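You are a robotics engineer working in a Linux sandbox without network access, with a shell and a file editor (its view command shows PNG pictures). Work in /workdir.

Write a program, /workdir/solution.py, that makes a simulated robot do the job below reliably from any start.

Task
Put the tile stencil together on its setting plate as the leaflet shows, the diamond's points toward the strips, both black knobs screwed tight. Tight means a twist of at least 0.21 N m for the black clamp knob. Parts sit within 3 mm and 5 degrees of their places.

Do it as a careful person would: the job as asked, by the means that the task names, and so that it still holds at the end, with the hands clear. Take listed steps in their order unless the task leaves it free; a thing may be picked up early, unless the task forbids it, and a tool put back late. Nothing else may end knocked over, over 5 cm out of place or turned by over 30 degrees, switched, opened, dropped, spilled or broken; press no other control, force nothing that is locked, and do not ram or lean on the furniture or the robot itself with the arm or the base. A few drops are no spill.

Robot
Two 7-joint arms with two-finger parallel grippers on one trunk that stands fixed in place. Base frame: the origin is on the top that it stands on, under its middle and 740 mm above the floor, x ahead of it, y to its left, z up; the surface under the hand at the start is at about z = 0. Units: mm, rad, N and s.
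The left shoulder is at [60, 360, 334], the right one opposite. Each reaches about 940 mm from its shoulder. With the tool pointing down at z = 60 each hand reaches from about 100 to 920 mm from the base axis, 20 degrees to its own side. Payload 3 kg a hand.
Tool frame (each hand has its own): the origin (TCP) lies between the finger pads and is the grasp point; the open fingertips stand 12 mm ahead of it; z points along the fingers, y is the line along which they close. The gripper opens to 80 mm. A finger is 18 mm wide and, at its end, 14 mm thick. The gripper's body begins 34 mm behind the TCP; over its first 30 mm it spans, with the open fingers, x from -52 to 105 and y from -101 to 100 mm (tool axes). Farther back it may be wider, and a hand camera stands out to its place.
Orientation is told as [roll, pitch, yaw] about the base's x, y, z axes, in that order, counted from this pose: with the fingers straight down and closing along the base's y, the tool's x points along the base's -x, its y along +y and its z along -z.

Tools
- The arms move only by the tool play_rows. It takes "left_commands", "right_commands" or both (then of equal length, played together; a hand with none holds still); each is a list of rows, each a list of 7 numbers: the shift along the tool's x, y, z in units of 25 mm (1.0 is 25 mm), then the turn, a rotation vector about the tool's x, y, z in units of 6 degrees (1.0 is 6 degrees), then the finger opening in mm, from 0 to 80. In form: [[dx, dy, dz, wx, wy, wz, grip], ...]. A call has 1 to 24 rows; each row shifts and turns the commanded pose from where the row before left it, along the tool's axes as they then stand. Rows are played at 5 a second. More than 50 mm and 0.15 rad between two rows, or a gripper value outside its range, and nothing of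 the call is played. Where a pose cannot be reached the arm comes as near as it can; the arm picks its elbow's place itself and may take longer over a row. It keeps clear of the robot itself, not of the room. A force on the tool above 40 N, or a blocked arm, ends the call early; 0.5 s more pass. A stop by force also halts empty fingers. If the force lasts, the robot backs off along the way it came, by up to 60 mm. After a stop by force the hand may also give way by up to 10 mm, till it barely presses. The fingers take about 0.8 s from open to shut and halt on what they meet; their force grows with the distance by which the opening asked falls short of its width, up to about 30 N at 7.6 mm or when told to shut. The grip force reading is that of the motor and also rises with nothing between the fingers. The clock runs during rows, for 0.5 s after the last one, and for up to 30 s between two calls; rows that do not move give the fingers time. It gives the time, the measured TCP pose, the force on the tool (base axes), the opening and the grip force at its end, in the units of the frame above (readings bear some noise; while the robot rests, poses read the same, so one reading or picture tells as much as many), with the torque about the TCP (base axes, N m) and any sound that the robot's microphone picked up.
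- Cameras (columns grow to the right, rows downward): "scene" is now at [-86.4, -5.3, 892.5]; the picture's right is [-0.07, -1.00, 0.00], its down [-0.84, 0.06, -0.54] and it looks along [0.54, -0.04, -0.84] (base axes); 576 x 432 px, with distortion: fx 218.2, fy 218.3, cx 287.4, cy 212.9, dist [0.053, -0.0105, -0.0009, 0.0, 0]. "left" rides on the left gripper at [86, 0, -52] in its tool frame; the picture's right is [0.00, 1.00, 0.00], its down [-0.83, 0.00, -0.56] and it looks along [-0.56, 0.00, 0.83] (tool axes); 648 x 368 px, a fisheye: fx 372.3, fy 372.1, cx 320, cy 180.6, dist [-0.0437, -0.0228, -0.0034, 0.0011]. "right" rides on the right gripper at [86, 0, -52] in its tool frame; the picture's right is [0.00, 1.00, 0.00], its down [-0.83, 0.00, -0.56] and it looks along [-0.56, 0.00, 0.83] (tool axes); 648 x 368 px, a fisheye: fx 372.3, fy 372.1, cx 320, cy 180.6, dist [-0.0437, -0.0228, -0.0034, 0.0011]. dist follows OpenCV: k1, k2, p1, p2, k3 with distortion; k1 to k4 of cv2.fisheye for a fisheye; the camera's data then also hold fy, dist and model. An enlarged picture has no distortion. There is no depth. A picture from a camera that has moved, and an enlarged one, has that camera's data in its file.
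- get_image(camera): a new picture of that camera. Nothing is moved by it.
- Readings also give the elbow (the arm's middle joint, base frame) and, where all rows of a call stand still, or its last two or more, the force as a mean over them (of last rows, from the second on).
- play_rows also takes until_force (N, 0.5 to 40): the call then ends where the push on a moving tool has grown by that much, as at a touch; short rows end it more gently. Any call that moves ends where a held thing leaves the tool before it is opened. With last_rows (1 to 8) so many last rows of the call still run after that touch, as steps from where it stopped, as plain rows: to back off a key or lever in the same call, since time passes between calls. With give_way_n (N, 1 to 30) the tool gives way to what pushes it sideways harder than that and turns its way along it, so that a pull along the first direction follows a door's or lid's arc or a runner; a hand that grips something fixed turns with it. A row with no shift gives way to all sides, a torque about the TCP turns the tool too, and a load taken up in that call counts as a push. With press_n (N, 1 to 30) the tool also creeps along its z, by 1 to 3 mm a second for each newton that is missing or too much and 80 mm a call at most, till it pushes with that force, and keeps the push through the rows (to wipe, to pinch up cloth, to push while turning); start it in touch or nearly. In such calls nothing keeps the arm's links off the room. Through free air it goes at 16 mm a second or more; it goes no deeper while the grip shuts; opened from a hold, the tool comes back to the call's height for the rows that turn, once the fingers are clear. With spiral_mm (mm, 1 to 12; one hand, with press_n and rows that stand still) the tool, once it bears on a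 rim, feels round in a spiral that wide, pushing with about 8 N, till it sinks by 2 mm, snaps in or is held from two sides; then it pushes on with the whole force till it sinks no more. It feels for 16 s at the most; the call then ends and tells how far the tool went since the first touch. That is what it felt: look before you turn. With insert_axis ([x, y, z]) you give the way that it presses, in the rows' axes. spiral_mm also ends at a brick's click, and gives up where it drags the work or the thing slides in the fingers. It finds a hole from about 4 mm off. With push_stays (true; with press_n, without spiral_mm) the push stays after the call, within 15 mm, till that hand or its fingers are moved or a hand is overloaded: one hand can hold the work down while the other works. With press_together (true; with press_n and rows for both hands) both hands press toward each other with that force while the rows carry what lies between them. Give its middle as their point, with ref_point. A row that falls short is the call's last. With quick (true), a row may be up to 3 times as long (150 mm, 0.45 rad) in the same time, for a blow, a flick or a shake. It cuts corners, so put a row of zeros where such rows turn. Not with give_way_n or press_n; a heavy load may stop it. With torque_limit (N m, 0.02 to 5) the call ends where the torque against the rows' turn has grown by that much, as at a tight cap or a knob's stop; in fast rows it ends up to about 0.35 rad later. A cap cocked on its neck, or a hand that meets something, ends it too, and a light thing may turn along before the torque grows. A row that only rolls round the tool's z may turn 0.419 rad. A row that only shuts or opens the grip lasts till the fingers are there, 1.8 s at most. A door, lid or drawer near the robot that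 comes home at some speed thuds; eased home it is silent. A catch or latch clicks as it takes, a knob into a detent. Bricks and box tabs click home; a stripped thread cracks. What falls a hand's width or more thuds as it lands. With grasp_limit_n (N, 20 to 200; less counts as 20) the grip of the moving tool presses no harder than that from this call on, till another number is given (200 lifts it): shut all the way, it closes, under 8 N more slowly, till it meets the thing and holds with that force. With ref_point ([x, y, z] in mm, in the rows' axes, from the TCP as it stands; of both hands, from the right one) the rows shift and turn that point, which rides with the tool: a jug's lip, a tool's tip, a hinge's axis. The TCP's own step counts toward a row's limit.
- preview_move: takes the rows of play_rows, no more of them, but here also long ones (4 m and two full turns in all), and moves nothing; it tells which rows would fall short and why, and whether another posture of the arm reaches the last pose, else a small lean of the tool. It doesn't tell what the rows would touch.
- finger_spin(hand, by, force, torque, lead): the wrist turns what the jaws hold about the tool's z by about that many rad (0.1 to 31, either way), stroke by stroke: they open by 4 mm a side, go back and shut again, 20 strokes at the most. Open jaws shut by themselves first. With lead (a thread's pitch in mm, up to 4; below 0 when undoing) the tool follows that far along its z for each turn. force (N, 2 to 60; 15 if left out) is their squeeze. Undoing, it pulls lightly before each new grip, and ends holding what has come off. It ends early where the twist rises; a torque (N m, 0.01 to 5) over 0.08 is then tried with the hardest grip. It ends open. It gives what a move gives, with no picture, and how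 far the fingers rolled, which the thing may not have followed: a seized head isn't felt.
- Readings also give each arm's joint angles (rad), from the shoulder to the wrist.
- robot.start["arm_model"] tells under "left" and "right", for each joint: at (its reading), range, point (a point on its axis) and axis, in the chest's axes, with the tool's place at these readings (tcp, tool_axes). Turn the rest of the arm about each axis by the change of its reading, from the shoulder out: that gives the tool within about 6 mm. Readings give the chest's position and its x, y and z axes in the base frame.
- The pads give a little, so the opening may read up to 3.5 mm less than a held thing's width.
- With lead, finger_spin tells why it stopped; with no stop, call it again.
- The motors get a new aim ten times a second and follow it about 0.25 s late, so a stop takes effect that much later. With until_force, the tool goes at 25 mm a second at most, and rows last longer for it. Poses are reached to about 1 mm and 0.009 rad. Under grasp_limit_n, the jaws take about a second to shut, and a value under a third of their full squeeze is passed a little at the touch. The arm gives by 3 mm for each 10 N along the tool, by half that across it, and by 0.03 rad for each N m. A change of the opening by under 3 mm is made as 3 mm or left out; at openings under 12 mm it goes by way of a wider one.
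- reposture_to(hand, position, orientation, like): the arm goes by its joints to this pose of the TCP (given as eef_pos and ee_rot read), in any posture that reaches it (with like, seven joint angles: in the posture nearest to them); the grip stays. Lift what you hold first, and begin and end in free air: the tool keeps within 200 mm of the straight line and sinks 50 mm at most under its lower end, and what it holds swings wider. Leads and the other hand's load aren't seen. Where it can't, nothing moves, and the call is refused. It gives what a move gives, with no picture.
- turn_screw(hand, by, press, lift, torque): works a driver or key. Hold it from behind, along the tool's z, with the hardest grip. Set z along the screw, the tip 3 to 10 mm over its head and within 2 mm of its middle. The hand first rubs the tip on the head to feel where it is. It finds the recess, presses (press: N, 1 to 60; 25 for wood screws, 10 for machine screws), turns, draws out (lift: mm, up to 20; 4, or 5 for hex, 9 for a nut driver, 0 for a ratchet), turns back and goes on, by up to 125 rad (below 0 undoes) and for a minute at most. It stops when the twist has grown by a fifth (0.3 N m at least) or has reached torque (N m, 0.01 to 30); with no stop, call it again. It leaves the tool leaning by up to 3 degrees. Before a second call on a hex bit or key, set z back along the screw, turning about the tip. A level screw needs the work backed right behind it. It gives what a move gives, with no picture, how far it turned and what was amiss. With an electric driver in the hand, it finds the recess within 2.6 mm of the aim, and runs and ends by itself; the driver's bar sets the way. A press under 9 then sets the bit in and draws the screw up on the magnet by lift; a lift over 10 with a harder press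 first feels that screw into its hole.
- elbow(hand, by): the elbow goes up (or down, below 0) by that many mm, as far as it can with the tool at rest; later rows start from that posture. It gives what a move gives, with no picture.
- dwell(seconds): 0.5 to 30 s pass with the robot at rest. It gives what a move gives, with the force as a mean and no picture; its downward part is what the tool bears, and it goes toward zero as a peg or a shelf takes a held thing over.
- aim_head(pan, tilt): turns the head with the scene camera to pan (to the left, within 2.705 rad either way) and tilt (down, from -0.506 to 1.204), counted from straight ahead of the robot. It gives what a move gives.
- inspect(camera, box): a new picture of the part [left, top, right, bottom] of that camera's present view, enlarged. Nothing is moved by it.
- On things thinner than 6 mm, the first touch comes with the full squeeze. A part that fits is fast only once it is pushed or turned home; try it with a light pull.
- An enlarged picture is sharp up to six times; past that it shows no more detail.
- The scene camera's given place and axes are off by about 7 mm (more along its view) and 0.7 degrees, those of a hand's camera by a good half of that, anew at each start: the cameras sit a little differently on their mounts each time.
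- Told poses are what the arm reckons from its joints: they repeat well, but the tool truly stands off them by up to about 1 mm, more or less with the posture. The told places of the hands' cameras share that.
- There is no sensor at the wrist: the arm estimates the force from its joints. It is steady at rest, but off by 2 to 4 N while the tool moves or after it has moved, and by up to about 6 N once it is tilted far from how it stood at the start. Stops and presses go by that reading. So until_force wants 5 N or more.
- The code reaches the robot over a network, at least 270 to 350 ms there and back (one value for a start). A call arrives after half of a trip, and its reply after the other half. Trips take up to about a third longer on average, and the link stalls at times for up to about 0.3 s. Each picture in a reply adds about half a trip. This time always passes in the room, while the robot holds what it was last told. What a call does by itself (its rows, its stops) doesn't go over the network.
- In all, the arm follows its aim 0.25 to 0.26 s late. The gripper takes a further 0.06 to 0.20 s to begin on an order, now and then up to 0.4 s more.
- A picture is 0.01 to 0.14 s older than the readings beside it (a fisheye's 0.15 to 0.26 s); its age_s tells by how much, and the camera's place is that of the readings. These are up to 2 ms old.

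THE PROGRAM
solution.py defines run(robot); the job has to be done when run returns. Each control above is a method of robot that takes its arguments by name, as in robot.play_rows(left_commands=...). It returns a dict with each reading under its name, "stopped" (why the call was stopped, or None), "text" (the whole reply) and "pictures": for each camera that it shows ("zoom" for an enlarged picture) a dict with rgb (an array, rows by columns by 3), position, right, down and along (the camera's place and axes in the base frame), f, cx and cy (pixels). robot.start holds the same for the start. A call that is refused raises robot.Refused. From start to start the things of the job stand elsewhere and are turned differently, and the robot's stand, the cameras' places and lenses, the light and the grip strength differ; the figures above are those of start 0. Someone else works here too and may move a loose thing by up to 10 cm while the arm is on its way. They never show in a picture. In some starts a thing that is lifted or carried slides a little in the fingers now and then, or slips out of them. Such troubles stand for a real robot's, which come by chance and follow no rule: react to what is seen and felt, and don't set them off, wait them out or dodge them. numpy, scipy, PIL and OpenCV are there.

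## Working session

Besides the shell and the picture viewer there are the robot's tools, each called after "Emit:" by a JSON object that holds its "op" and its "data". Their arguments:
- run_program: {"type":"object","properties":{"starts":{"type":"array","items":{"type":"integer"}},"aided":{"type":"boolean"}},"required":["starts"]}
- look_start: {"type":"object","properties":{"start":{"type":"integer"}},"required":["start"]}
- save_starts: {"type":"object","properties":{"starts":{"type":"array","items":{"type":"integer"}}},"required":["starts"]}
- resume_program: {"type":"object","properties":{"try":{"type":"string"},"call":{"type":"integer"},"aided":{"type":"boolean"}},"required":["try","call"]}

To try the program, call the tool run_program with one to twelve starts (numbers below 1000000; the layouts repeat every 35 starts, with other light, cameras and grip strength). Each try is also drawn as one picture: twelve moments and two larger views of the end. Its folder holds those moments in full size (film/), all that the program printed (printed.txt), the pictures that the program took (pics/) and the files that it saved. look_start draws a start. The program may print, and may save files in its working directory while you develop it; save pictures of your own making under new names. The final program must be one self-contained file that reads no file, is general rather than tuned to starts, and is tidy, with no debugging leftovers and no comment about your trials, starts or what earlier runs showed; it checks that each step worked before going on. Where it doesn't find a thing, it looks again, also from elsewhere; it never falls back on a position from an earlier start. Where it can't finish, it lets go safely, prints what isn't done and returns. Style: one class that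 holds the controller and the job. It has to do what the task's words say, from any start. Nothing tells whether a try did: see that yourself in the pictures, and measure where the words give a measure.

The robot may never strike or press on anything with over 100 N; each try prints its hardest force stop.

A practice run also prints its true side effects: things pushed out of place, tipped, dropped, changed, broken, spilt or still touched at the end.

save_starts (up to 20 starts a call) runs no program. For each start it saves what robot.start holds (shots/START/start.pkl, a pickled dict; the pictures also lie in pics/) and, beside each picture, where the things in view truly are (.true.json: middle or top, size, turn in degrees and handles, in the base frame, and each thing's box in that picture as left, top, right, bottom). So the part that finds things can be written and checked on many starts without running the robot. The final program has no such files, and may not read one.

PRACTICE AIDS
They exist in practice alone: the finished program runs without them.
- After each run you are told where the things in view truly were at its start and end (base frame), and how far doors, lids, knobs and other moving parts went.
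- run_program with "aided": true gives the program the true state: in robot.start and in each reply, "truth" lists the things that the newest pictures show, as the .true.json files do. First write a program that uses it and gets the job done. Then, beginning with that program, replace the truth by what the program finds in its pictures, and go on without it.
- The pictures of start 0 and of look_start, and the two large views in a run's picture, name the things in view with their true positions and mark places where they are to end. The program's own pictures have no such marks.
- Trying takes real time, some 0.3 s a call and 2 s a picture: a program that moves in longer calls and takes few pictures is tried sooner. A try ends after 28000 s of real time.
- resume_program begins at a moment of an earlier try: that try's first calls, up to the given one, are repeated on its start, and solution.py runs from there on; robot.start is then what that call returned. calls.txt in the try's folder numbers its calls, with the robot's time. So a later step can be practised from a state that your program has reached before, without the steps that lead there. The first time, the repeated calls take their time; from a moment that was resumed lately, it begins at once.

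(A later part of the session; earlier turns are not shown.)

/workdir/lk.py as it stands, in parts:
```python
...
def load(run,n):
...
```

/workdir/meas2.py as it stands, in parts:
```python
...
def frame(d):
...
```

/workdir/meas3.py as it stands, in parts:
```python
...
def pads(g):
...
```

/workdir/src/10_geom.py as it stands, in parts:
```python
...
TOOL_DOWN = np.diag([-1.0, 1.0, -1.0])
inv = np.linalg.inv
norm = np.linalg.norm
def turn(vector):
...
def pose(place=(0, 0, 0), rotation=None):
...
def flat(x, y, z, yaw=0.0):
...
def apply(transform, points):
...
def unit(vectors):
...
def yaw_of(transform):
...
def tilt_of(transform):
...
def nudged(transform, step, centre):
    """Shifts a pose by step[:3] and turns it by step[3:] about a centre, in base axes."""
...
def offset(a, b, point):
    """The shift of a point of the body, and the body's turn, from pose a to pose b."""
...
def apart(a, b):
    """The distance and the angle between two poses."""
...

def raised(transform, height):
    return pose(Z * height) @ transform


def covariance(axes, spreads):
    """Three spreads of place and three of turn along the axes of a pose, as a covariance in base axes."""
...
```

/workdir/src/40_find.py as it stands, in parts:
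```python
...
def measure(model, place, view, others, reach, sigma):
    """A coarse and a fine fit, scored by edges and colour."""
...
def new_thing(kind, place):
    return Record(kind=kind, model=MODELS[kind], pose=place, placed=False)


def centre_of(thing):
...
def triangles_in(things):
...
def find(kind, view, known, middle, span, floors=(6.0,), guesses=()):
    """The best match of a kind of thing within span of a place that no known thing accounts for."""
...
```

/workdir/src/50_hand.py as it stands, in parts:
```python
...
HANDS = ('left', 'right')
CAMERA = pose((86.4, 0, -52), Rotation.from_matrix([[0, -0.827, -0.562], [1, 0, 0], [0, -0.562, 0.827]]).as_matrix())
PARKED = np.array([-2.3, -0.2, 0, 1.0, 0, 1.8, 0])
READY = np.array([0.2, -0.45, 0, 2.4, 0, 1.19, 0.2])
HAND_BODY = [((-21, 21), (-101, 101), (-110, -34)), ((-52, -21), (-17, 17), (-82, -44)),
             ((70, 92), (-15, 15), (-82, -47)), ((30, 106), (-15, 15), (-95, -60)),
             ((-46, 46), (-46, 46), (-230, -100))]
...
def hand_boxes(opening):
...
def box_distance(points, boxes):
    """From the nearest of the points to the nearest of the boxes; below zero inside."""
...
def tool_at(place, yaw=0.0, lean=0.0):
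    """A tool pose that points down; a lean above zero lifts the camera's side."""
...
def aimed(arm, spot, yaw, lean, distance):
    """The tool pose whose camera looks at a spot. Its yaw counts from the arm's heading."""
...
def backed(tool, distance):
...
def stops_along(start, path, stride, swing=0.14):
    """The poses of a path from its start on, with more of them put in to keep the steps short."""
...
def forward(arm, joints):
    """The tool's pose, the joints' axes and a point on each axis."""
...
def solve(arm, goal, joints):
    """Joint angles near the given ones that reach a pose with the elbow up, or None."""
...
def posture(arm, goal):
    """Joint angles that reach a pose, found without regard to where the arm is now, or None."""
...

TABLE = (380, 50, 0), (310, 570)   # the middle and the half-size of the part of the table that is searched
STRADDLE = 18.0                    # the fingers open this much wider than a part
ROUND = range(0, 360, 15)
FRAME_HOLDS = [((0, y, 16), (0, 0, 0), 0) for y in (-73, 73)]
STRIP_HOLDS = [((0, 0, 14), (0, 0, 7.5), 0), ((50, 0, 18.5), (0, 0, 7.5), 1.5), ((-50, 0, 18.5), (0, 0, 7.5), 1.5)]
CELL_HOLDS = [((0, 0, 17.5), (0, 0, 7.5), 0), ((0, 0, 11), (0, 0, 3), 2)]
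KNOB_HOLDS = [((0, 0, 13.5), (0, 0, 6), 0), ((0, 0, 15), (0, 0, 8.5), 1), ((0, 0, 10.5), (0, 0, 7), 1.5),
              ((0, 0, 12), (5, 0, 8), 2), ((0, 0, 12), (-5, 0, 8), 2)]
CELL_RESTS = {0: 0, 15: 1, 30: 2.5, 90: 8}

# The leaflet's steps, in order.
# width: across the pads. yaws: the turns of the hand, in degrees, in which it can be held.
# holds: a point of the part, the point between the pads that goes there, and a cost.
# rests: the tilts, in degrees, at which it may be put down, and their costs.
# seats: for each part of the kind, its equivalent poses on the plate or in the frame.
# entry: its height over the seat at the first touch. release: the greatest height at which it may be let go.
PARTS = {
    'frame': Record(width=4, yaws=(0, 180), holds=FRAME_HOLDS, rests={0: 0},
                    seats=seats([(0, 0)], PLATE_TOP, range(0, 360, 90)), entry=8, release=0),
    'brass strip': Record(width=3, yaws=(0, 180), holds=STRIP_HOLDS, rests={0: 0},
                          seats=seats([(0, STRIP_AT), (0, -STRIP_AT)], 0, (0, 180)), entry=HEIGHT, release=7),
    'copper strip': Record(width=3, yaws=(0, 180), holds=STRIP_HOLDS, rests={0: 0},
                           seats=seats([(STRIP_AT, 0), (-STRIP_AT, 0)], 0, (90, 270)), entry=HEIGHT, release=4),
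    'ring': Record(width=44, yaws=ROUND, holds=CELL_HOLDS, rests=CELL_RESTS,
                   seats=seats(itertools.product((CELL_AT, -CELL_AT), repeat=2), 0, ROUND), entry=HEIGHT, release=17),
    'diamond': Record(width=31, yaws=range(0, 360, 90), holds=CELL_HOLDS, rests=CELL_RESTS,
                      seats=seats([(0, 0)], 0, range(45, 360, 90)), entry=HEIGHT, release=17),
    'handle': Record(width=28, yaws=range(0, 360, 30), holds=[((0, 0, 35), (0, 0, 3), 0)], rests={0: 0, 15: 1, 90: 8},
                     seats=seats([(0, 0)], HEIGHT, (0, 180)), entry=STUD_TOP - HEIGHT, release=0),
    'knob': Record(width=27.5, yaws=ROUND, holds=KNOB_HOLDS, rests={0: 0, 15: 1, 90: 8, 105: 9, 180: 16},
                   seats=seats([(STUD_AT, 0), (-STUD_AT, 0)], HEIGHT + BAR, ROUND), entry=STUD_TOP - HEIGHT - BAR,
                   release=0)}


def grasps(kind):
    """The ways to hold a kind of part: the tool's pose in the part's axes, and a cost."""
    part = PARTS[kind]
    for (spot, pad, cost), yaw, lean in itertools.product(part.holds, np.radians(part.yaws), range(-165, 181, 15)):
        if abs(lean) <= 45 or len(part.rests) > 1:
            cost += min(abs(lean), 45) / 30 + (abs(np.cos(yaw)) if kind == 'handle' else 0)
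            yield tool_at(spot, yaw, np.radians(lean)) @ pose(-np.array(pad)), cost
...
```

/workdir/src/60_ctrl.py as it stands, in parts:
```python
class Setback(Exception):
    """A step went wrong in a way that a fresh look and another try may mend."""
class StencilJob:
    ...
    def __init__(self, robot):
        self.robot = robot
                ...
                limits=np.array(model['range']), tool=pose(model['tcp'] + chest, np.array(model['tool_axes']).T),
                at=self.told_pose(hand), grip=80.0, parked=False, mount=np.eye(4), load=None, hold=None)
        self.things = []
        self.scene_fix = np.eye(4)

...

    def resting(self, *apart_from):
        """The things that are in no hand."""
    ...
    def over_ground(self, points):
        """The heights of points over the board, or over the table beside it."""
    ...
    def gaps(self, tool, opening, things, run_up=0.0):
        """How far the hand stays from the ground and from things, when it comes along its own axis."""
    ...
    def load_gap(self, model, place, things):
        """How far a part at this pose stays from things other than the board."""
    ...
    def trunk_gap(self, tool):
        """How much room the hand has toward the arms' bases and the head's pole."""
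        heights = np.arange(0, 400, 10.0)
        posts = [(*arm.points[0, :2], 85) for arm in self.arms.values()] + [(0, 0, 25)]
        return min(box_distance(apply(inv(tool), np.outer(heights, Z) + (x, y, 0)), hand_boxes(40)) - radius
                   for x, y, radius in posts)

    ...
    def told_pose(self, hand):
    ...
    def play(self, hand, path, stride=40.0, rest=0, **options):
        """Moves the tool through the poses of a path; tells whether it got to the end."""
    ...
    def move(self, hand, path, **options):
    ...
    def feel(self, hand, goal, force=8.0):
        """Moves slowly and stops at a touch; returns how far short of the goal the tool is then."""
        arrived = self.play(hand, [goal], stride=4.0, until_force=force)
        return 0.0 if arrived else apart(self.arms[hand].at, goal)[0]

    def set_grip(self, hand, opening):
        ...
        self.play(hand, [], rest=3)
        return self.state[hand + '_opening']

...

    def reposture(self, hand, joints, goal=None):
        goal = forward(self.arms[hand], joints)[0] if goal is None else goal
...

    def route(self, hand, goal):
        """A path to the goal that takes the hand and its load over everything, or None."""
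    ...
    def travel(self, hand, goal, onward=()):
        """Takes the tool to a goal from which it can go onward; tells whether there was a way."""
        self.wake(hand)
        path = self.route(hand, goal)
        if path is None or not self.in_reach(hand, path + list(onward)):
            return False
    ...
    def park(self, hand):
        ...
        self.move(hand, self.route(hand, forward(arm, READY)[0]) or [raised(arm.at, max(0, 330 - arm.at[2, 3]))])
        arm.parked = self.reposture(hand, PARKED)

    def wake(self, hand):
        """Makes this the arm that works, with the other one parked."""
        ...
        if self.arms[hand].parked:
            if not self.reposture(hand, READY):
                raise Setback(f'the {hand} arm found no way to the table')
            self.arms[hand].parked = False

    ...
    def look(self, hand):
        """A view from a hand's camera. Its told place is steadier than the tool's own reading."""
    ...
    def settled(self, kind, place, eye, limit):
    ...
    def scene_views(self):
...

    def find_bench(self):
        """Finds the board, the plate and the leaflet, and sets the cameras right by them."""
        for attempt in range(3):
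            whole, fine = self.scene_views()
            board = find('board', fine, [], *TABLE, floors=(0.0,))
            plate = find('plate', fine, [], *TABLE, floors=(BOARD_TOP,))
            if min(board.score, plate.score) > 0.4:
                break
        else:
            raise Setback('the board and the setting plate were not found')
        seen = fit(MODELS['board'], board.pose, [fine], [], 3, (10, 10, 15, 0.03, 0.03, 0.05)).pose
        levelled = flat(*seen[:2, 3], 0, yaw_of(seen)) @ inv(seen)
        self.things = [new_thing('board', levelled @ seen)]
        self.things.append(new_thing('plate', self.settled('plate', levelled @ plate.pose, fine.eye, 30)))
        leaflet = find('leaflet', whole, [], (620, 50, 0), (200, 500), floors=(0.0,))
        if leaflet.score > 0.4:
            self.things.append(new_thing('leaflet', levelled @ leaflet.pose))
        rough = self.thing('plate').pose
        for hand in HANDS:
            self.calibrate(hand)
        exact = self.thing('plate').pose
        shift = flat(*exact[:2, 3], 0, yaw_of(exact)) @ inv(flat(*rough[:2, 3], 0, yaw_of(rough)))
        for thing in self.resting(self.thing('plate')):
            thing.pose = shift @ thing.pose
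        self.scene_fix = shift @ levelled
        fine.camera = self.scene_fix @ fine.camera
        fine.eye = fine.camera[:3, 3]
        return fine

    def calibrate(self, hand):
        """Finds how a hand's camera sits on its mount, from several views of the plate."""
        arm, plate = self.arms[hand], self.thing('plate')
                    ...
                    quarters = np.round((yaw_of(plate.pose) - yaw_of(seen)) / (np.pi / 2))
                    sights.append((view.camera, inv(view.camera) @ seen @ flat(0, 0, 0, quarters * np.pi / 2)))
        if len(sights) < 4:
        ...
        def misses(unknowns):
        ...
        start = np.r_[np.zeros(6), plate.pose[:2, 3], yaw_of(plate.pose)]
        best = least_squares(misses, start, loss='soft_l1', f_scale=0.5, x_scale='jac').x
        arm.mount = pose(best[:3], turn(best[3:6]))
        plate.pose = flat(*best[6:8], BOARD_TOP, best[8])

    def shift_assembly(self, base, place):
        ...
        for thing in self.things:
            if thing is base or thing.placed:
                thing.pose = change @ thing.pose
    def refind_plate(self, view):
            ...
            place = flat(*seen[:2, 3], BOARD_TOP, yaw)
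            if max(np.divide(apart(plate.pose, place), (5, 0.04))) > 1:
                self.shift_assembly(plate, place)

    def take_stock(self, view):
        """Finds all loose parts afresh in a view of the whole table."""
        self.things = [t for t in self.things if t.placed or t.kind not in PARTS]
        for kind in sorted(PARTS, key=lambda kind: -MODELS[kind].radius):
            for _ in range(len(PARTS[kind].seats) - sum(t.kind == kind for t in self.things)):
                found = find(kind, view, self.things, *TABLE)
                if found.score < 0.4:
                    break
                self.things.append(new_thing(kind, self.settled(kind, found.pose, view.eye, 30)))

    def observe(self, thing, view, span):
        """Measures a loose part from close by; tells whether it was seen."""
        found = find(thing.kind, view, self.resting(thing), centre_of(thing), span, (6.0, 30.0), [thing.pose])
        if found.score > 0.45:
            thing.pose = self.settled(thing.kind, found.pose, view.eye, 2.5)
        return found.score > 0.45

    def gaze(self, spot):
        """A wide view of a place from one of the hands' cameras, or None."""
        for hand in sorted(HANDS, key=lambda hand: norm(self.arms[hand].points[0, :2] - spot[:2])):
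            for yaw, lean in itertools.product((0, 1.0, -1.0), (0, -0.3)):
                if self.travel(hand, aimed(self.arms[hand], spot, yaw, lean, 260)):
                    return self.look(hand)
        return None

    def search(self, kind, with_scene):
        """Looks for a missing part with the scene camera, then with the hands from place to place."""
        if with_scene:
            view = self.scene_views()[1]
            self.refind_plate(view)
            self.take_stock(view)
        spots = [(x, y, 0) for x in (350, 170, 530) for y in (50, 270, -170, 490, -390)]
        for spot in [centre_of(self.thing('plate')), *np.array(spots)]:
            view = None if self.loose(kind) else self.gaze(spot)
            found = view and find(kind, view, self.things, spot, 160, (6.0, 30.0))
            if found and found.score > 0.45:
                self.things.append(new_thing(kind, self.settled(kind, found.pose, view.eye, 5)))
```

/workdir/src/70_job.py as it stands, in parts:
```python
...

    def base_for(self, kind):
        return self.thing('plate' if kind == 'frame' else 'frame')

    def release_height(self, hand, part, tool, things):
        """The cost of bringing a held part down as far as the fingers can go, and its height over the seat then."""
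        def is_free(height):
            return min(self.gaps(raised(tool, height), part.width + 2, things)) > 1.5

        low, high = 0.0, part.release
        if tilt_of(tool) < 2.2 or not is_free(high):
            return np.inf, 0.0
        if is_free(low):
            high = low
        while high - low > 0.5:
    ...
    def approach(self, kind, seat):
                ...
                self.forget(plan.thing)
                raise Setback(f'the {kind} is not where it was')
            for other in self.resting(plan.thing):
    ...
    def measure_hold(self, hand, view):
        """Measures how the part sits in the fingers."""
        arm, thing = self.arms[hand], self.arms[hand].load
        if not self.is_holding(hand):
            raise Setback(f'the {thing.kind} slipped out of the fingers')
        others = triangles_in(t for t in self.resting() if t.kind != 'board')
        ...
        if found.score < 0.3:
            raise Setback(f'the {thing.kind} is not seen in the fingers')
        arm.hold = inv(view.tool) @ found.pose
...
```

```bash
cd /workdir && mkdir -p old && cp -r src old/src_013 && python3 - <<'E'
p='src/40_find.py';s=open(p).read()
s=s.replace("return Record(kind=kind, model=MODELS[kind], pose=place, placed=False)","return Record(kind=kind, model=MODELS[kind], pose=place, seat=None, tight=False)")
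open(p,'w').write(s)

p='src/50_hand.py';s=open(p).read()
s=s[:s.index("TABLE = (380")]+'''TABLE = (380, 50, 0), (310, 570)   # the middle and the half-size of the part of the table that is searched
STRADDLE = 18.0                    # the fingers open this much wider than a part
RUN_UP = 45.0                      # the hand comes this far along its own axis to a grasp
FINGERTIP = 12.0
TWIST = 0.35                       # N m on a knob, well over the 0.21 that counts as tight
ROUND = range(0, 360, 15)
FRAME_HOLDS = [((0, y, 16), (0, 0, 0), 0) for y in (-73, 73)]
STRIP_HOLDS = [((0, 0, 14), (-4, 0, 7.5), 0), ((50, 0, 18.5), (0, 0, 7.5), 1.5), ((-50, 0, 18.5), (0, 0, 7.5), 1.5)]
RING_HOLDS = [((0, 0, 17.5), (0, 0, 7.5), 0), ((0, 0, 11), (0, 0, 3), 2)]
DIAMOND_HOLDS = RING_HOLDS + [((0, 0, 13), (0, 0, 16), 3), ((0, 0, 16), (-12, 0, 12), 4), ((0, 0, 16), (12, 0, 12), 4)]
KNOB_HOLDS = [((0, 0, 13.5), (0, 0, 6), 0), ((0, 0, 15), (0, 0, 8.5), 1), ((0, 0, 10.5), (0, 0, 7), 1.5),
              ((0, 0, 12), (5, 0, 8), 2), ((0, 0, 12), (-5, 0, 8), 2)]
CELL_RESTS = {0: 0, 15: 1, 30: 2.5, 90: 8}

# The leaflet's steps, in order.
# width: across the pads. yaws: the turns of the hand, in degrees, in which the part can be held.
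# holds: a point of the part, the point between the pads that goes there, and a cost.
# rests: the tilts, in degrees, at which it may be put down, and their costs.
# seats: for each part of the kind, its equivalent poses on the plate or in the frame.
# entry: its height over the seat at the first touch. release: the greatest height at which it may be let go.
# slack: how far short of the height of release it may stop when it has found its seat.
PARTS = {
    'frame': Record(width=4, yaws=(0, 180), holds=FRAME_HOLDS, rests={0: 0},
                    seats=seats([(0, 0)], PLATE_TOP, range(0, 360, 90)), entry=8, release=0, slack=4.5),
    'brass strip': Record(width=3, yaws=(0, 180), holds=STRIP_HOLDS, rests={0: 0},
                          seats=seats([(0, STRIP_AT), (0, -STRIP_AT)], 0, (0, 180)), entry=HEIGHT, release=7, slack=5),
    'copper strip': Record(width=3, yaws=(0, 180), holds=STRIP_HOLDS, rests={0: 0},
                           seats=seats([(STRIP_AT, 0), (-STRIP_AT, 0)], 0, (90, 270)), entry=HEIGHT, release=4, slack=4),
    'ring': Record(width=44, yaws=ROUND, holds=RING_HOLDS, rests=CELL_RESTS,
                   seats=seats(itertools.product((CELL_AT, -CELL_AT), repeat=2), 0, ROUND),
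                   entry=HEIGHT, release=17, slack=3),
    'diamond': Record(width=31, yaws=range(0, 360, 90), holds=DIAMOND_HOLDS, rests=CELL_RESTS,
                      seats=seats([(0, 0)], 0, range(45, 360, 90)), entry=HEIGHT, release=17, slack=3),
    'handle': Record(width=28, yaws=range(0, 360, 30), holds=[((0, 0, 35), (0, 0, 3), 0)], rests={0: 0, 15: 1, 90: 8},
                     seats=seats([(0, 0)], HEIGHT, (0, 180)), entry=STUD_TOP - HEIGHT, release=0, slack=6),
    'knob': Record(width=27.5, yaws=ROUND, holds=KNOB_HOLDS, rests={0: 0, 15: 1, 90: 8, 105: 9, 180: 16},
                   seats=seats([(STUD_AT, 0), (-STUD_AT, 0)], HEIGHT + BAR, ROUND),
                   entry=STUD_TOP - HEIGHT - BAR, release=0, slack=10)}


def grasps(kind):
    """The ways to hold a kind of part: the tool's pose in the part's axes, and a cost."""
    part = PARTS[kind]
    leans = np.arange(-172.5, 181, 7.5) if len(part.rests) > 1 else np.arange(-45, 46, 7.5)
    for (spot, pad, cost), yaw, lean in itertools.product(part.holds, np.radians(part.yaws), leans):
        cost += min(abs(lean), 45) / 30 + 2 * (lean % 15 > 0) + (abs(np.cos(yaw)) if kind == 'handle' else 0)
        yield tool_at(spot, yaw, np.radians(lean)) @ pose(-np.array(pad)), cost
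    if 'strip' in kind:
        for x, face in itertools.product((58, -58, 40, -40, 22, -22), (1, -1)):
            flat_side = pose((x, 0, HEIGHT / 2), turn(X * face * np.pi / 2))
            yield flat_side @ tool_at(Z * (FINGERTIP - 0.3), np.pi * (x > 0)), 20 - abs(x) / 20


def by_edges(kind, grasp):
    """Whether this is the grasp of a strip that lies flat."""
    return 'strip' in kind and abs(grasp[2, 1]) > 0.7


def width_in(kind, grasp):
    return HEIGHT if by_edges(kind, grasp) else PARTS[kind].width


def can_seat(kind, grasp):
    """A knob has to lie on the tool's axis to be turned. The end of a strip has to be in the camera's sight."""
    if kind == 'knob':
        return grasp[2, 2] < -0.998 and norm(grasp[:2, 3]) < 1.8
    return 'strip' not in kind or abs(grasp[0, 3]) < 18


def lookouts(arm, thing, tool=None):
    """Poses from which a hand sees a part, first those near the tool's pose. A strip has to be seen from its side."""
    centre, upright_strip = centre_of(thing), 'strip' in thing.kind and tilt_of(thing.pose) < 0.5
    poses = []
    if tool is not None and upright_strip:
        poses = [tool @ pose(apply(inv(tool), centre) - (-35, side, 125)) for side in (70, -70)]
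    elif tool is not None:
        poses = [backed(tool, 75)]
    for lean, yaw in itertools.product((0, -0.3, 0.5), (0, 0.8, -0.8, 1.6, -1.6, -2.4, 3.1)):
        poses.append(aimed(arm, centre, yaw, lean, 170 + thing.model.radius / 2))
    for lookout in poses:
        sight = unit(apply(inv(thing.pose) @ lookout, CAMERA[:3, 3]) - thing.model.centre)
        if not upright_strip or abs(sight[1]) > 0.3:
            yield lookout


def canonical(kind, place):
    """Of the poses that look alike, the one that is nearest to upright and has a level y axis."""
    if kind in ('ring', 'diamond') and place[2, 2] < 0:
        place = place @ pose(Z * HEIGHT, turn(X * np.pi))
    if kind in ('ring', 'knob'):
        place = place @ flat(0, 0, 0, np.arctan2(place[2, 1], place[2, 0]))
    if 'strip' in kind and tilt_of(place) < 0.3:
        place = place @ pose(rotation=turn(-X * np.arcsin(place[2, 1])))
    return place


def corner_misses(model, place, home):
    """How far the corners of a part stand from where they are at home, in the axes of home."""
    return apply(inv(home) @ place, model.corners) - model.corners
'''
open(p,'w').write(s)

p='src/10_geom.py';s=open(p).read()
s=s.replace('''def raised(transform, height):''','''def alike(a, b, distance, angle):
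    return max(np.divide(apart(a, b), (distance, angle))) < 1


def raised(transform, height):''');open(p,'w').write(s)

p='src/60_ctrl.py';s=open(p).read()
def rep(a,b):
    global s
    assert s.count(a)==1,(s.count(a),a)
    s=s.replace(a,b)
rep("""mount=np.eye(4), load=None, hold=None)
        self.things = []
""","""mount=np.eye(4), load=None, hold=None, first_hold=None)
        self.things = []
        self.tried = []
""")
rep('''    def resting(self, *apart_from):''','''    def base_for(self, kind):
        return self.thing('plate' if kind == 'frame' else 'frame')

    def loose(self, kind):
        return [t for t in self.resting() if t.kind == kind and t.seat is None]

    def open_seats(self, kind):
        return [seat for seat in PARTS[kind].seats if not any(t.seat is seat for t in self.things)]

    def forget(self, thing):
        self.things = [t for t in self.things if t is not thing]

    def resting(self, *apart_from):''')
rep('''        posts = [(*arm.points[0, :2], 85) for arm in self.arms.values()] + [(0, 0, 25)]
        return min(box_distance(apply(inv(tool), np.outer(heights, Z) + (x, y, 0)), hand_boxes(40)) - radius
''','''        posts = [(*arm.points[0, :2], 105) for arm in self.arms.values()] + [(0, 0, 50)]
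        return min(box_distance(apply(inv(tool), np.outer(heights, Z) + (x, y, 0)), np.array(HAND_BODY)) - radius
''')
rep('''        arrived = self.play(hand, [goal], stride=4.0, until_force=force)
        return 0.0 if arrived else apart(self.arms[hand].at, goal)[0]
''','''        self.play(hand, [goal], stride=4.0, until_force=force)
        return apart(self.told_pose(hand), goal)[0]
''')
rep(s[s.index("    def reposture("):s.index("    def route(")],'''    def reposture(self, hand, joints):
        goal = forward(self.arms[hand], joints)[0]
        angles = Rotation.from_matrix(goal[:3, :3] @ TOOL_DOWN).as_euler('xyz')
        for _ in range(3):
            self.state = self.robot.reposture_to(hand=hand, position=goal[:3, 3].tolist(),
                                                 orientation=angles.tolist(), like=joints.tolist())
            self.arms[hand].at = self.told_pose(hand)
            if not self.state['stopped']:
                return
        raise Setback(f"the {hand} arm did not get through: {self.state['stopped']}")

''')
rep('''        self.wake(hand)
        path = self.route(hand, goal)
''','''        if self.trunk_gap(goal) < 0 or posture(self.arms[hand], goal) is None:
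            return False
        self.wake(hand)
        path = self.route(hand, goal)
''')
rep('''        arm.parked = self.reposture(hand, PARKED)
''','''        arm.parked = True
        self.reposture(hand, PARKED)
''')
rep('''            if not self.reposture(hand, READY):
                raise Setback(f'the {hand} arm found no way to the table')
''','''            self.reposture(hand, READY)
''')
rep(s[s.index("    def find_bench("):s.index("    def calibrate(")],'''    def find_bench(self):
        """Finds the board, the plate and the leaflet, sets the cameras right by them, and finds the parts."""
        self.scene_fix = np.eye(4)
        whole, fine = self.scene_views()
        board = find('board', fine, [], *TABLE, floors=(0.0,))
        plate = find('plate', fine, [], *TABLE, floors=(BOARD_TOP,))
        if min(board.score, plate.score) < 0.4:
            raise Setback('the board and the setting plate were not found')
        seen = fit(MODELS['board'], board.pose, [fine], [], 3, (10, 10, 15, 0.03, 0.03, 0.05)).pose
        levelled = flat(*seen[:2, 3], 0, yaw_of(seen)) @ inv(seen)
        self.things = [new_thing('board', levelled @ seen)]
        self.things.append(new_thing('plate', self.settled('plate', levelled @ plate.pose, fine.eye, 30)))
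        leaflet = find('leaflet', whole, [], (620, 50, 0), (200, 500), floors=(0.0,))
        if leaflet.score > 0.4:
            self.things.append(new_thing('leaflet', levelled @ leaflet.pose))
        rough = self.thing('plate').pose
        for hand in HANDS:
            self.calibrate(hand)
        exact = self.thing('plate').pose
        if not alike(rough, exact, 30, 0.08):
            raise Setback('the setting plate has been moved')
        shift = flat(*exact[:2, 3], 0, yaw_of(exact)) @ inv(flat(*rough[:2, 3], 0, yaw_of(rough)))
        for thing in self.resting(self.thing('plate')):
            thing.pose = shift @ thing.pose
        self.scene_fix = shift @ levelled
        fine.camera = self.scene_fix @ fine.camera
        fine.eye = fine.camera[:3, 3]
        self.take_stock(fine)
        self.things += [new_thing('holder', t.pose) for t in self.things if 'strip' in t.kind and tilt_of(t.pose) < 0.5]

''')
rep("sights.append((view.camera, inv(view.camera) @","sights.append((view.tool @ CAMERA, inv(view.camera) @")
rep('''        best = least_squares(misses, start, loss='soft_l1', f_scale=0.5, x_scale='jac').x
''','''        best = least_squares(misses, start, loss='soft_l1', f_scale=0.5, x_scale='jac').x
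        if np.abs(misses(best)).max() > 6:
            raise Setback(f'the views of the {hand} camera do not agree')
''')
rep("if thing is base or thing.placed:","if thing is base or thing.seat:")
rep("if max(np.divide(apart(plate.pose, place), (5, 0.04))) > 1:","if not alike(plate.pose, place, 5, 0.04):")
s=s[:s.index("    def take_stock(")]+'''    def take_stock(self, view):
        """Finds all loose parts afresh in a view of the whole table."""
        self.things = [t for t in self.things if t.seat or t.kind not in PARTS]
        for kind in sorted(PARTS, key=lambda kind: -MODELS[kind].radius):
            for _ in self.open_seats(kind):
                found = find(kind, view, self.things, *TABLE)
                if found.score < 0.4:
                    break
                self.things.append(new_thing(kind, self.settled(kind, found.pose, view.eye, 30)))

    def survey(self):
        view = self.scene_views()[1]
        self.refind_plate(view)
        self.take_stock(view)

    def observe(self, thing, view, span):
        """Measures a loose part from close by; tells whether it was seen."""
        found = find(thing.kind, view, self.resting(thing), centre_of(thing), span, (6.0, 35.0), [thing.pose])
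        seen = found.score > 0.45 and found.share > 0.3
        if seen:
            thing.pose = self.settled(thing.kind, found.pose, view.eye, 2.5)
        return seen

    def hands_for(self, spot):
        """The hands, the one that is awake or else nearer to a spot first."""
        return sorted(HANDS, key=lambda hand: (self.arms[hand].parked, norm(self.arms[hand].points[0, :2] - spot[:2])))

    def view_of(self, thing, hand=None, tool=None):
        """A close view of a part, best by a hand that holds it, or is to hold it, at the given pose."""
        for hand in [hand] * bool(hand) + self.hands_for(centre_of(thing)):
            self.arms[hand].grip = 80.0
            if any(self.travel(hand, lookout) for lookout in lookouts(self.arms[hand], thing, tool)):
                return self.look(hand)
        raise Setback(f'found no way to look at the {thing.kind}')

    def gaze(self, spot):
        """A wide view of a place from one of the hands' cameras, or None."""
        for hand in self.hands_for(spot):
            self.arms[hand].grip = 80.0
            for lean, yaw in itertools.product((0, -0.3), (0, 1.0, -1.0)):
                if self.travel(hand, aimed(self.arms[hand], spot, yaw, lean, 260)):
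                    return self.look(hand)
        return None

    def search(self, kind):
        """Looks for a missing part with the scene camera, then with the hands from place to place."""
        self.survey()
        homes = [self.base_for(kind).pose @ seat[0] for seat in self.open_seats(kind)]
        spots = [(x, y, 0) for y in (50, 270, 490, -170, -390) for x in (350, 170, 530)]
        for spot in [centre_of(self.thing('plate')), *np.array(spots)]:
            if self.loose(kind):
                return
            view = self.gaze(spot)
            found = view and find(kind, view, self.things, spot, 160, (6.0, 35.0), homes)
            if found and found.score > 0.45:
                self.things.append(new_thing(kind, self.settled(kind, found.pose, view.eye, 5)))
        if not self.loose(kind):
            raise Setback(f'found no {kind}')
'''
open(p,'w').write(s)
E
cat > src/70_plan.py <<'E'

    # ------------------------------------------------------------ planning

    def tool_cost(self, hand, tool, opening, things):
        """What it costs to bring the hand to a pose along its own axis; infinite where it cannot be done."""
        arm, room = self.arms[hand], self.trunk_gap(tool)
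        joints = posture(arm, tool) if room > 0 else None
        if joints is None or solve(arm, backed(tool, 70), joints) is None:
            return np.inf
        ground, gap = self.gaps(tool, opening, things, RUN_UP)
        if min(ground, gap) < 0.8:
            return np.inf
        margin = np.minimum(joints - arm.limits[:, 0], arm.limits[:, 1] - joints)
        strain = np.maximum(0, 1 - margin / (0.3, 0.3, 0.3, 0.2, 0.3, 0.2, 0.6)).sum() + 2 * max(0, 1 - joints[3])
        return 2 / ground + 4 / gap + 2 * strain + 2 * max(0, 1 - room / 25) + abs(joints[2])

    def release_height(self, hand, part, tool, things):
        """The cost of bringing a held part down as far as the fingers can go, and its height over the seat then."""
        def is_free(height):
            return min(self.gaps(raised(tool, height), part.width + 2, things)) > 1.5

        low, high = 0.0, part.release
        if tilt_of(tool) < STEEP or not is_free(high):
            return np.inf, 0.0
        if is_free(low):
            high = low
        while high - low > 0.5:
            low, high = (low, (low + high) / 2) if is_free((low + high) / 2) else ((low + high) / 2, high)
        return self.tool_cost(hand, raised(tool, high + 3), part.width + 2, things), high

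    def best_seating(self, hand, thing, grasp, seat, memory):
        """The best way to bring a part, held so, to its seat: the cost, its pose there and the height of release."""
        things, best = self.resting(thing), (np.inf, None, 0)
        for local in seat if can_seat(thing.kind, grasp) else ():
            place = self.base_for(thing.kind).pose @ local
            key = hand, *np.rint((place @ grasp) * 20).flat
            if key not in memory:
                memory[key] = self.release_height(hand, PARTS[thing.kind], place @ grasp, things)
            cost, lift = memory[key]
            if thing.kind == 'frame':
                cost += 3 * abs(place[0, 0])
            if thing.kind in ('ring', 'knob'):
                cost += 0.2 * np.arccos(np.clip(-(place @ grasp)[0, 0], -1, 1))
            if cost < best[0]:
                best = cost, local, lift
        return best

    def free_spots(self, thing):
        """The places on the board, in easy reach, with the most room for a part."""
        board = self.thing('board')
        taken = [apply(t.pose, t.model.edge) for t in self.resting(thing) if t.kind != 'leaflet']
        places = [board.pose @ flat(x, y, BOARD_TOP) for x in range(-90, 121, 30) for y in range(-360, 361, 30)]
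        places = [place for place in places
                  if min(norm(place[:2, 3] - arm.points[0, :2]) for arm in self.arms.values()) > 290
                  and np.abs(apply(inv(self.thing('plate').pose), place[:3, 3])).max() > 105]
        spots = np.array(places)[:, :2, 3]
        room = cKDTree(np.concatenate(taken)[:, :2]).query(spots)[0] - thing.model.radius
        cost = 0.03 * norm(spots - thing.pose[:2, 3], axis=1) + 0.05 * np.abs(spots[:, 0] - board.pose[0, 3])
        return [places[i] for i in np.argsort(cost - np.minimum(room, 50))[:3]]

    def best_rest(self, hand, thing, grasp, memory):
        """The best way to put a part, held so, down within easy reach: the cost and the tool's pose."""
        part, things, best = PARTS[thing.kind], self.resting(thing), (np.inf, None)
        opening = part.width + 14
        if id(thing) not in memory:
            memory[id(thing)] = self.free_spots(thing)
        for tilt, side, spot, yaw in itertools.product(part.rests, (1, -1), memory[id(thing)], np.arange(8) * np.pi / 4):
            if part.rests[tilt] >= best[0]:
                break
            place = spot @ pose(rotation=turn(Z * yaw) @ turn(Y * side * np.radians(tilt)))
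            if tilt:
                place = place @ flat(0, 0, 0, np.arctan2(grasp[0, 1], grasp[1, 1]))
            place = raised(place, BOARD_TOP - apply(place, thing.model.corners)[:, 2].min())
            tool = place @ grasp
            if tilt_of(tool) < STEEP:
                continue
            key = hand, 'rest', *np.rint(tool * 20).flat
            if key not in memory:
                drop = np.clip(2 - self.gaps(tool, opening, [])[0], 0, 4)
                memory[key] = drop + self.tool_cost(hand, raised(tool, drop), opening, things)
            cost = memory[key] + part.rests[tilt] + 3 * abs(place[0, 2]) * (tilt > 45)
            if 'strip' in thing.kind:
                cost += 3 * abs(place[0, 0])
            if cost < best[0] and self.load_gap(thing.model, place, things) > 5:
                best = cost, tool
        return best

    def plans(self, things, seat):
        """Ways to fetch one of these parts toward a seat, the best first. Those tried before count as worse."""
        queue, memory = [], {}
        for thing, (grasp, cost) in itertools.product(things, grasps(things[0].kind)):
            tool = thing.pose @ grasp
            for hand, arm in self.arms.items() if tilt_of(tool) > STEEP else ():
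                distance, angle = apart(arm.at, tool)
                effort = 3.0 if arm.parked else min(1.0, distance / 150 + angle) + 0.1 * angle
                plan = Record(thing=thing, hand=hand, grasp=grasp, tool=tool, stage='take')
                queue.append((cost + effort + np.pi - tilt_of(tool), len(queue), plan))
        heapq.heapify(queue)
        while queue:
            cost, order, plan = heapq.heappop(queue)
            kind = plan.thing.kind
            if plan.stage == 'take':
                extra = self.tool_cost(plan.hand, plan.tool, width_in(kind, plan.grasp) + STRADDLE, self.resting())
                extra += 3 * sum(hand == plan.hand and alike(tool, plan.tool, 8, 0.2) for hand, tool in self.tried)
                plan.stage = 'ready' if by_edges(kind, plan.grasp) else 'seat'
            elif plan.stage == 'seat':
                extra = self.best_seating(plan.hand, plan.thing, plan.grasp, seat, memory)[0]
                plan.stage, extra = ('ready', extra) if extra < np.inf else ('rest', 12)
            elif plan.stage == 'rest':
                extra = self.best_rest(plan.hand, plan.thing, plan.grasp, memory)[0]
                plan.stage = 'ready'
            else:
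                extra = np.inf
                yield plan
            if extra < np.inf:
                heapq.heappush(queue, (cost + extra, order, plan))
E
rm src/70_job.py
cat > src/80_job.py <<'E'

    # ------------------------------------------------------------ taking and putting down

    def examine(self, kind, seat):
        """Picks the loose part that is easiest to take, and measures it and its neighbours from close by."""
        things = self.loose(kind)
        for _ in range(3):
            plan = next(self.plans(things, seat), Record(thing=things[-1], hand=None, tool=None))
            thing, things = plan.thing, [plan.thing]
            view, expected = self.view_of(thing, plan.hand, plan.tool), centre_of(thing)
            if not (self.observe(thing, view, 25) or self.observe(thing, view, 130)):
                self.forget(thing)
                raise Setback(f'the {kind} is not where it was')
            if norm(centre_of(thing) - expected) < 25:
                break
        for other in self.resting(thing):
            near = norm(centre_of(other) - centre_of(thing)) < 90 + other.model.radius
            if near and other.kind in PARTS and 'strip' not in other.kind and not other.seat:
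                self.observe(other, view, 15)
        return thing

    def approach(self, thing, seat):
        """Brings a hand before a part and returns the plan for taking it."""
        for plan in itertools.islice(self.plans([thing], seat), 20):
            self.tried.append((plan.hand, plan.tool))
            self.arms[plan.hand].grip = width_in(thing.kind, plan.grasp) + STRADDLE
            if self.travel(plan.hand, backed(plan.tool, RUN_UP), [plan.tool]):
                return plan
        raise Setback(f'found no way to take the {thing.kind}')

    def shut_on(self, hand, thing, grasp):
        width = width_in(thing.kind, grasp)
        if not max(1.2, width - 5) < self.set_grip(hand, 0.0) < width + 3.5:
            raise Setback(f'the fingers missed the {thing.kind}')
        self.arms[hand].load, self.arms[hand].hold = thing, inv(grasp)

    def is_holding(self, hand):
        arm = self.arms[hand]
        return bool(arm.load) and self.state[hand + '_opening'] > max(1.2, width_in(arm.load.kind, inv(arm.hold)) - 14)

    def take(self, plan):
        hand, arm, thing = plan.hand, self.arms[plan.hand], plan.thing
        deeper = 3.0 * by_edges(thing.kind, plan.grasp)
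        self.move(hand, [backed(plan.tool, 30)], stride=15, rest=1)
        if self.feel(hand, backed(plan.tool, -deeper)) > 2.5 + deeper:
            raise Setback(f'the fingers met something on the way to the {thing.kind}')
        self.shut_on(hand, thing, plan.grasp)
        gauged = 'strip' not in thing.kind or can_seat(thing.kind, plan.grasp)
        if gauged and 'strip' in thing.kind:
            self.gauge_strip(hand)
        things = self.resting()
        height = next((h for h in (14, 24, 34) if self.load_gap(thing.model, raised(thing.pose, h), things) > 4), 44)
        lifted = raised(arm.at, height)
        self.move(hand, stops_along(arm.at, [lifted], 5)[1:] + [backed(lifted, 35)], stride=12, rest=2)
        if gauged:
            self.measure_hold(hand, self.look(hand))

    def fit_strip(self, view):
        """Fits a held strip, which the hand's own camera sees edge-on: only its end tells where it is."""
        arm = self.arms[view.hand]
        place = view.tool @ arm.first_hold
        others = triangles_in(t for t in self.resting() if t.kind != 'board')
        return measure(arm.load.model, place, view, others, 4, covariance(place, (3, 0.5, 0.1, 0.008, 0.001, 0.008)))

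    def gauge_strip(self, hand):
        """Measures how a strip sits in the fingers while it still stands, so that its height is known."""
        arm, view = self.arms[hand], self.look(hand)
        centre = arm.load.model.centre
        change = offset(arm.hold, inv(view.tool) @ arm.load.pose, centre) * (1, 0, 1, 0, 1, 0)
        arm.first_hold = nudged(arm.hold, change, apply(arm.hold, centre))
        arm.hold = arm.first_hold = inv(view.tool) @ self.fit_strip(view).pose

    def measure_hold(self, hand, view):
        """Measures how the part sits in the fingers."""
        arm, thing = self.arms[hand], self.arms[hand].load
        if not self.is_holding(hand):
            raise Setback(f'the {thing.kind} slipped out of the fingers')
        place = view.tool @ arm.hold
        if 'strip' in thing.kind:
            found = self.fit_strip(view)
            if abs((inv(view.tool @ arm.first_hold) @ found.pose)[0, 3]) > 0.9:
                raise Setback(f'the {thing.kind} has slid in the fingers')
        else:
            others = triangles_in(t for t in self.resting() if t.kind != 'board')
            sigma = covariance(view.tool, (4, 1.5, 4, 0.03, 0.2, 0.05))
            found = measure(thing.model, place, view, others, 3, sigma)
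            for x, z, angle in itertools.product((0, -6, 6), (0, 6), (0, -0.1, 0.1, -0.25, 0.25, -0.5, 0.5)):
                if found.score < 0.55:
                    slid = view.tool @ pose((x, 0, z), turn(Y * angle)) @ arm.hold
                    other = measure(thing.model, slid, view, others, 4, sigma)
                    found = other if other.score > found.score + 0.05 else found
        if found.score < 0.3:
            raise Setback(f'the {thing.kind} is not seen in the fingers')
        spin = yaw_of(inv(place) @ found.pose) if thing.kind in ('ring', 'knob') else 0.0
        thing.pose = found.pose @ flat(0, 0, 0, -spin)
        arm.hold = inv(view.tool) @ thing.pose

    def withdraw(self, hand, opening):
        """Opens the fingers no wider than needed and draws the hand back."""
        tool = self.arms[hand].at
        self.set_grip(hand, min(80.0, opening))
        self.move(hand, stops_along(tool, [backed(tool, 24)], 8)[1:] + [backed(tool, 55)], stride=16)

    def let_go(self, hand):
        arm, thing = self.arms[hand], self.arms[hand].load
        thing.pose = canonical(thing.kind, arm.at @ arm.hold)
        arm.load = None
        self.withdraw(hand, self.state[hand + '_opening'] + 13)

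    def put_down(self, hand):
        """Puts the held part down where it can be taken afresh, or else right below the hand."""
        arm, thing = self.arms[hand], self.arms[hand].load
        tool = self.best_rest(hand, thing, inv(arm.hold), {})[1]
        if tool is None or not self.travel(hand, raised(tool, 25), [tool]):
            tool = raised(arm.at, -self.over_ground(apply(arm.at @ arm.hold, thing.model.corners)).min())
        self.feel(hand, raised(tool, -5), 6.0)
        self.let_go(hand)

    def hand_over(self, giver):
        """Passes a strip that is held by its edges to the other hand, which takes it by its faces."""
        taker = HANDS[giver == 'left']
        thing, hold = self.arms[giver].load, self.arms[giver].hold
        held_at = inv(hold)[0, 3]
        grasp = tool_at((held_at - 84 * np.sign(held_at), 0, 21), np.pi * (held_at < 0))
        for x, yaw in itertools.product((380, 300), np.radians((0, -25, 25, -50, 50))):
            up, across = turn(Z * yaw + 0.0) @ unit(np.array([(0, 1, 1), (0, 1, -1)]) * (1, 2 * (taker == 'left') - 1, 1)).T.T.T
E
echo
```

```text
(no output)
```

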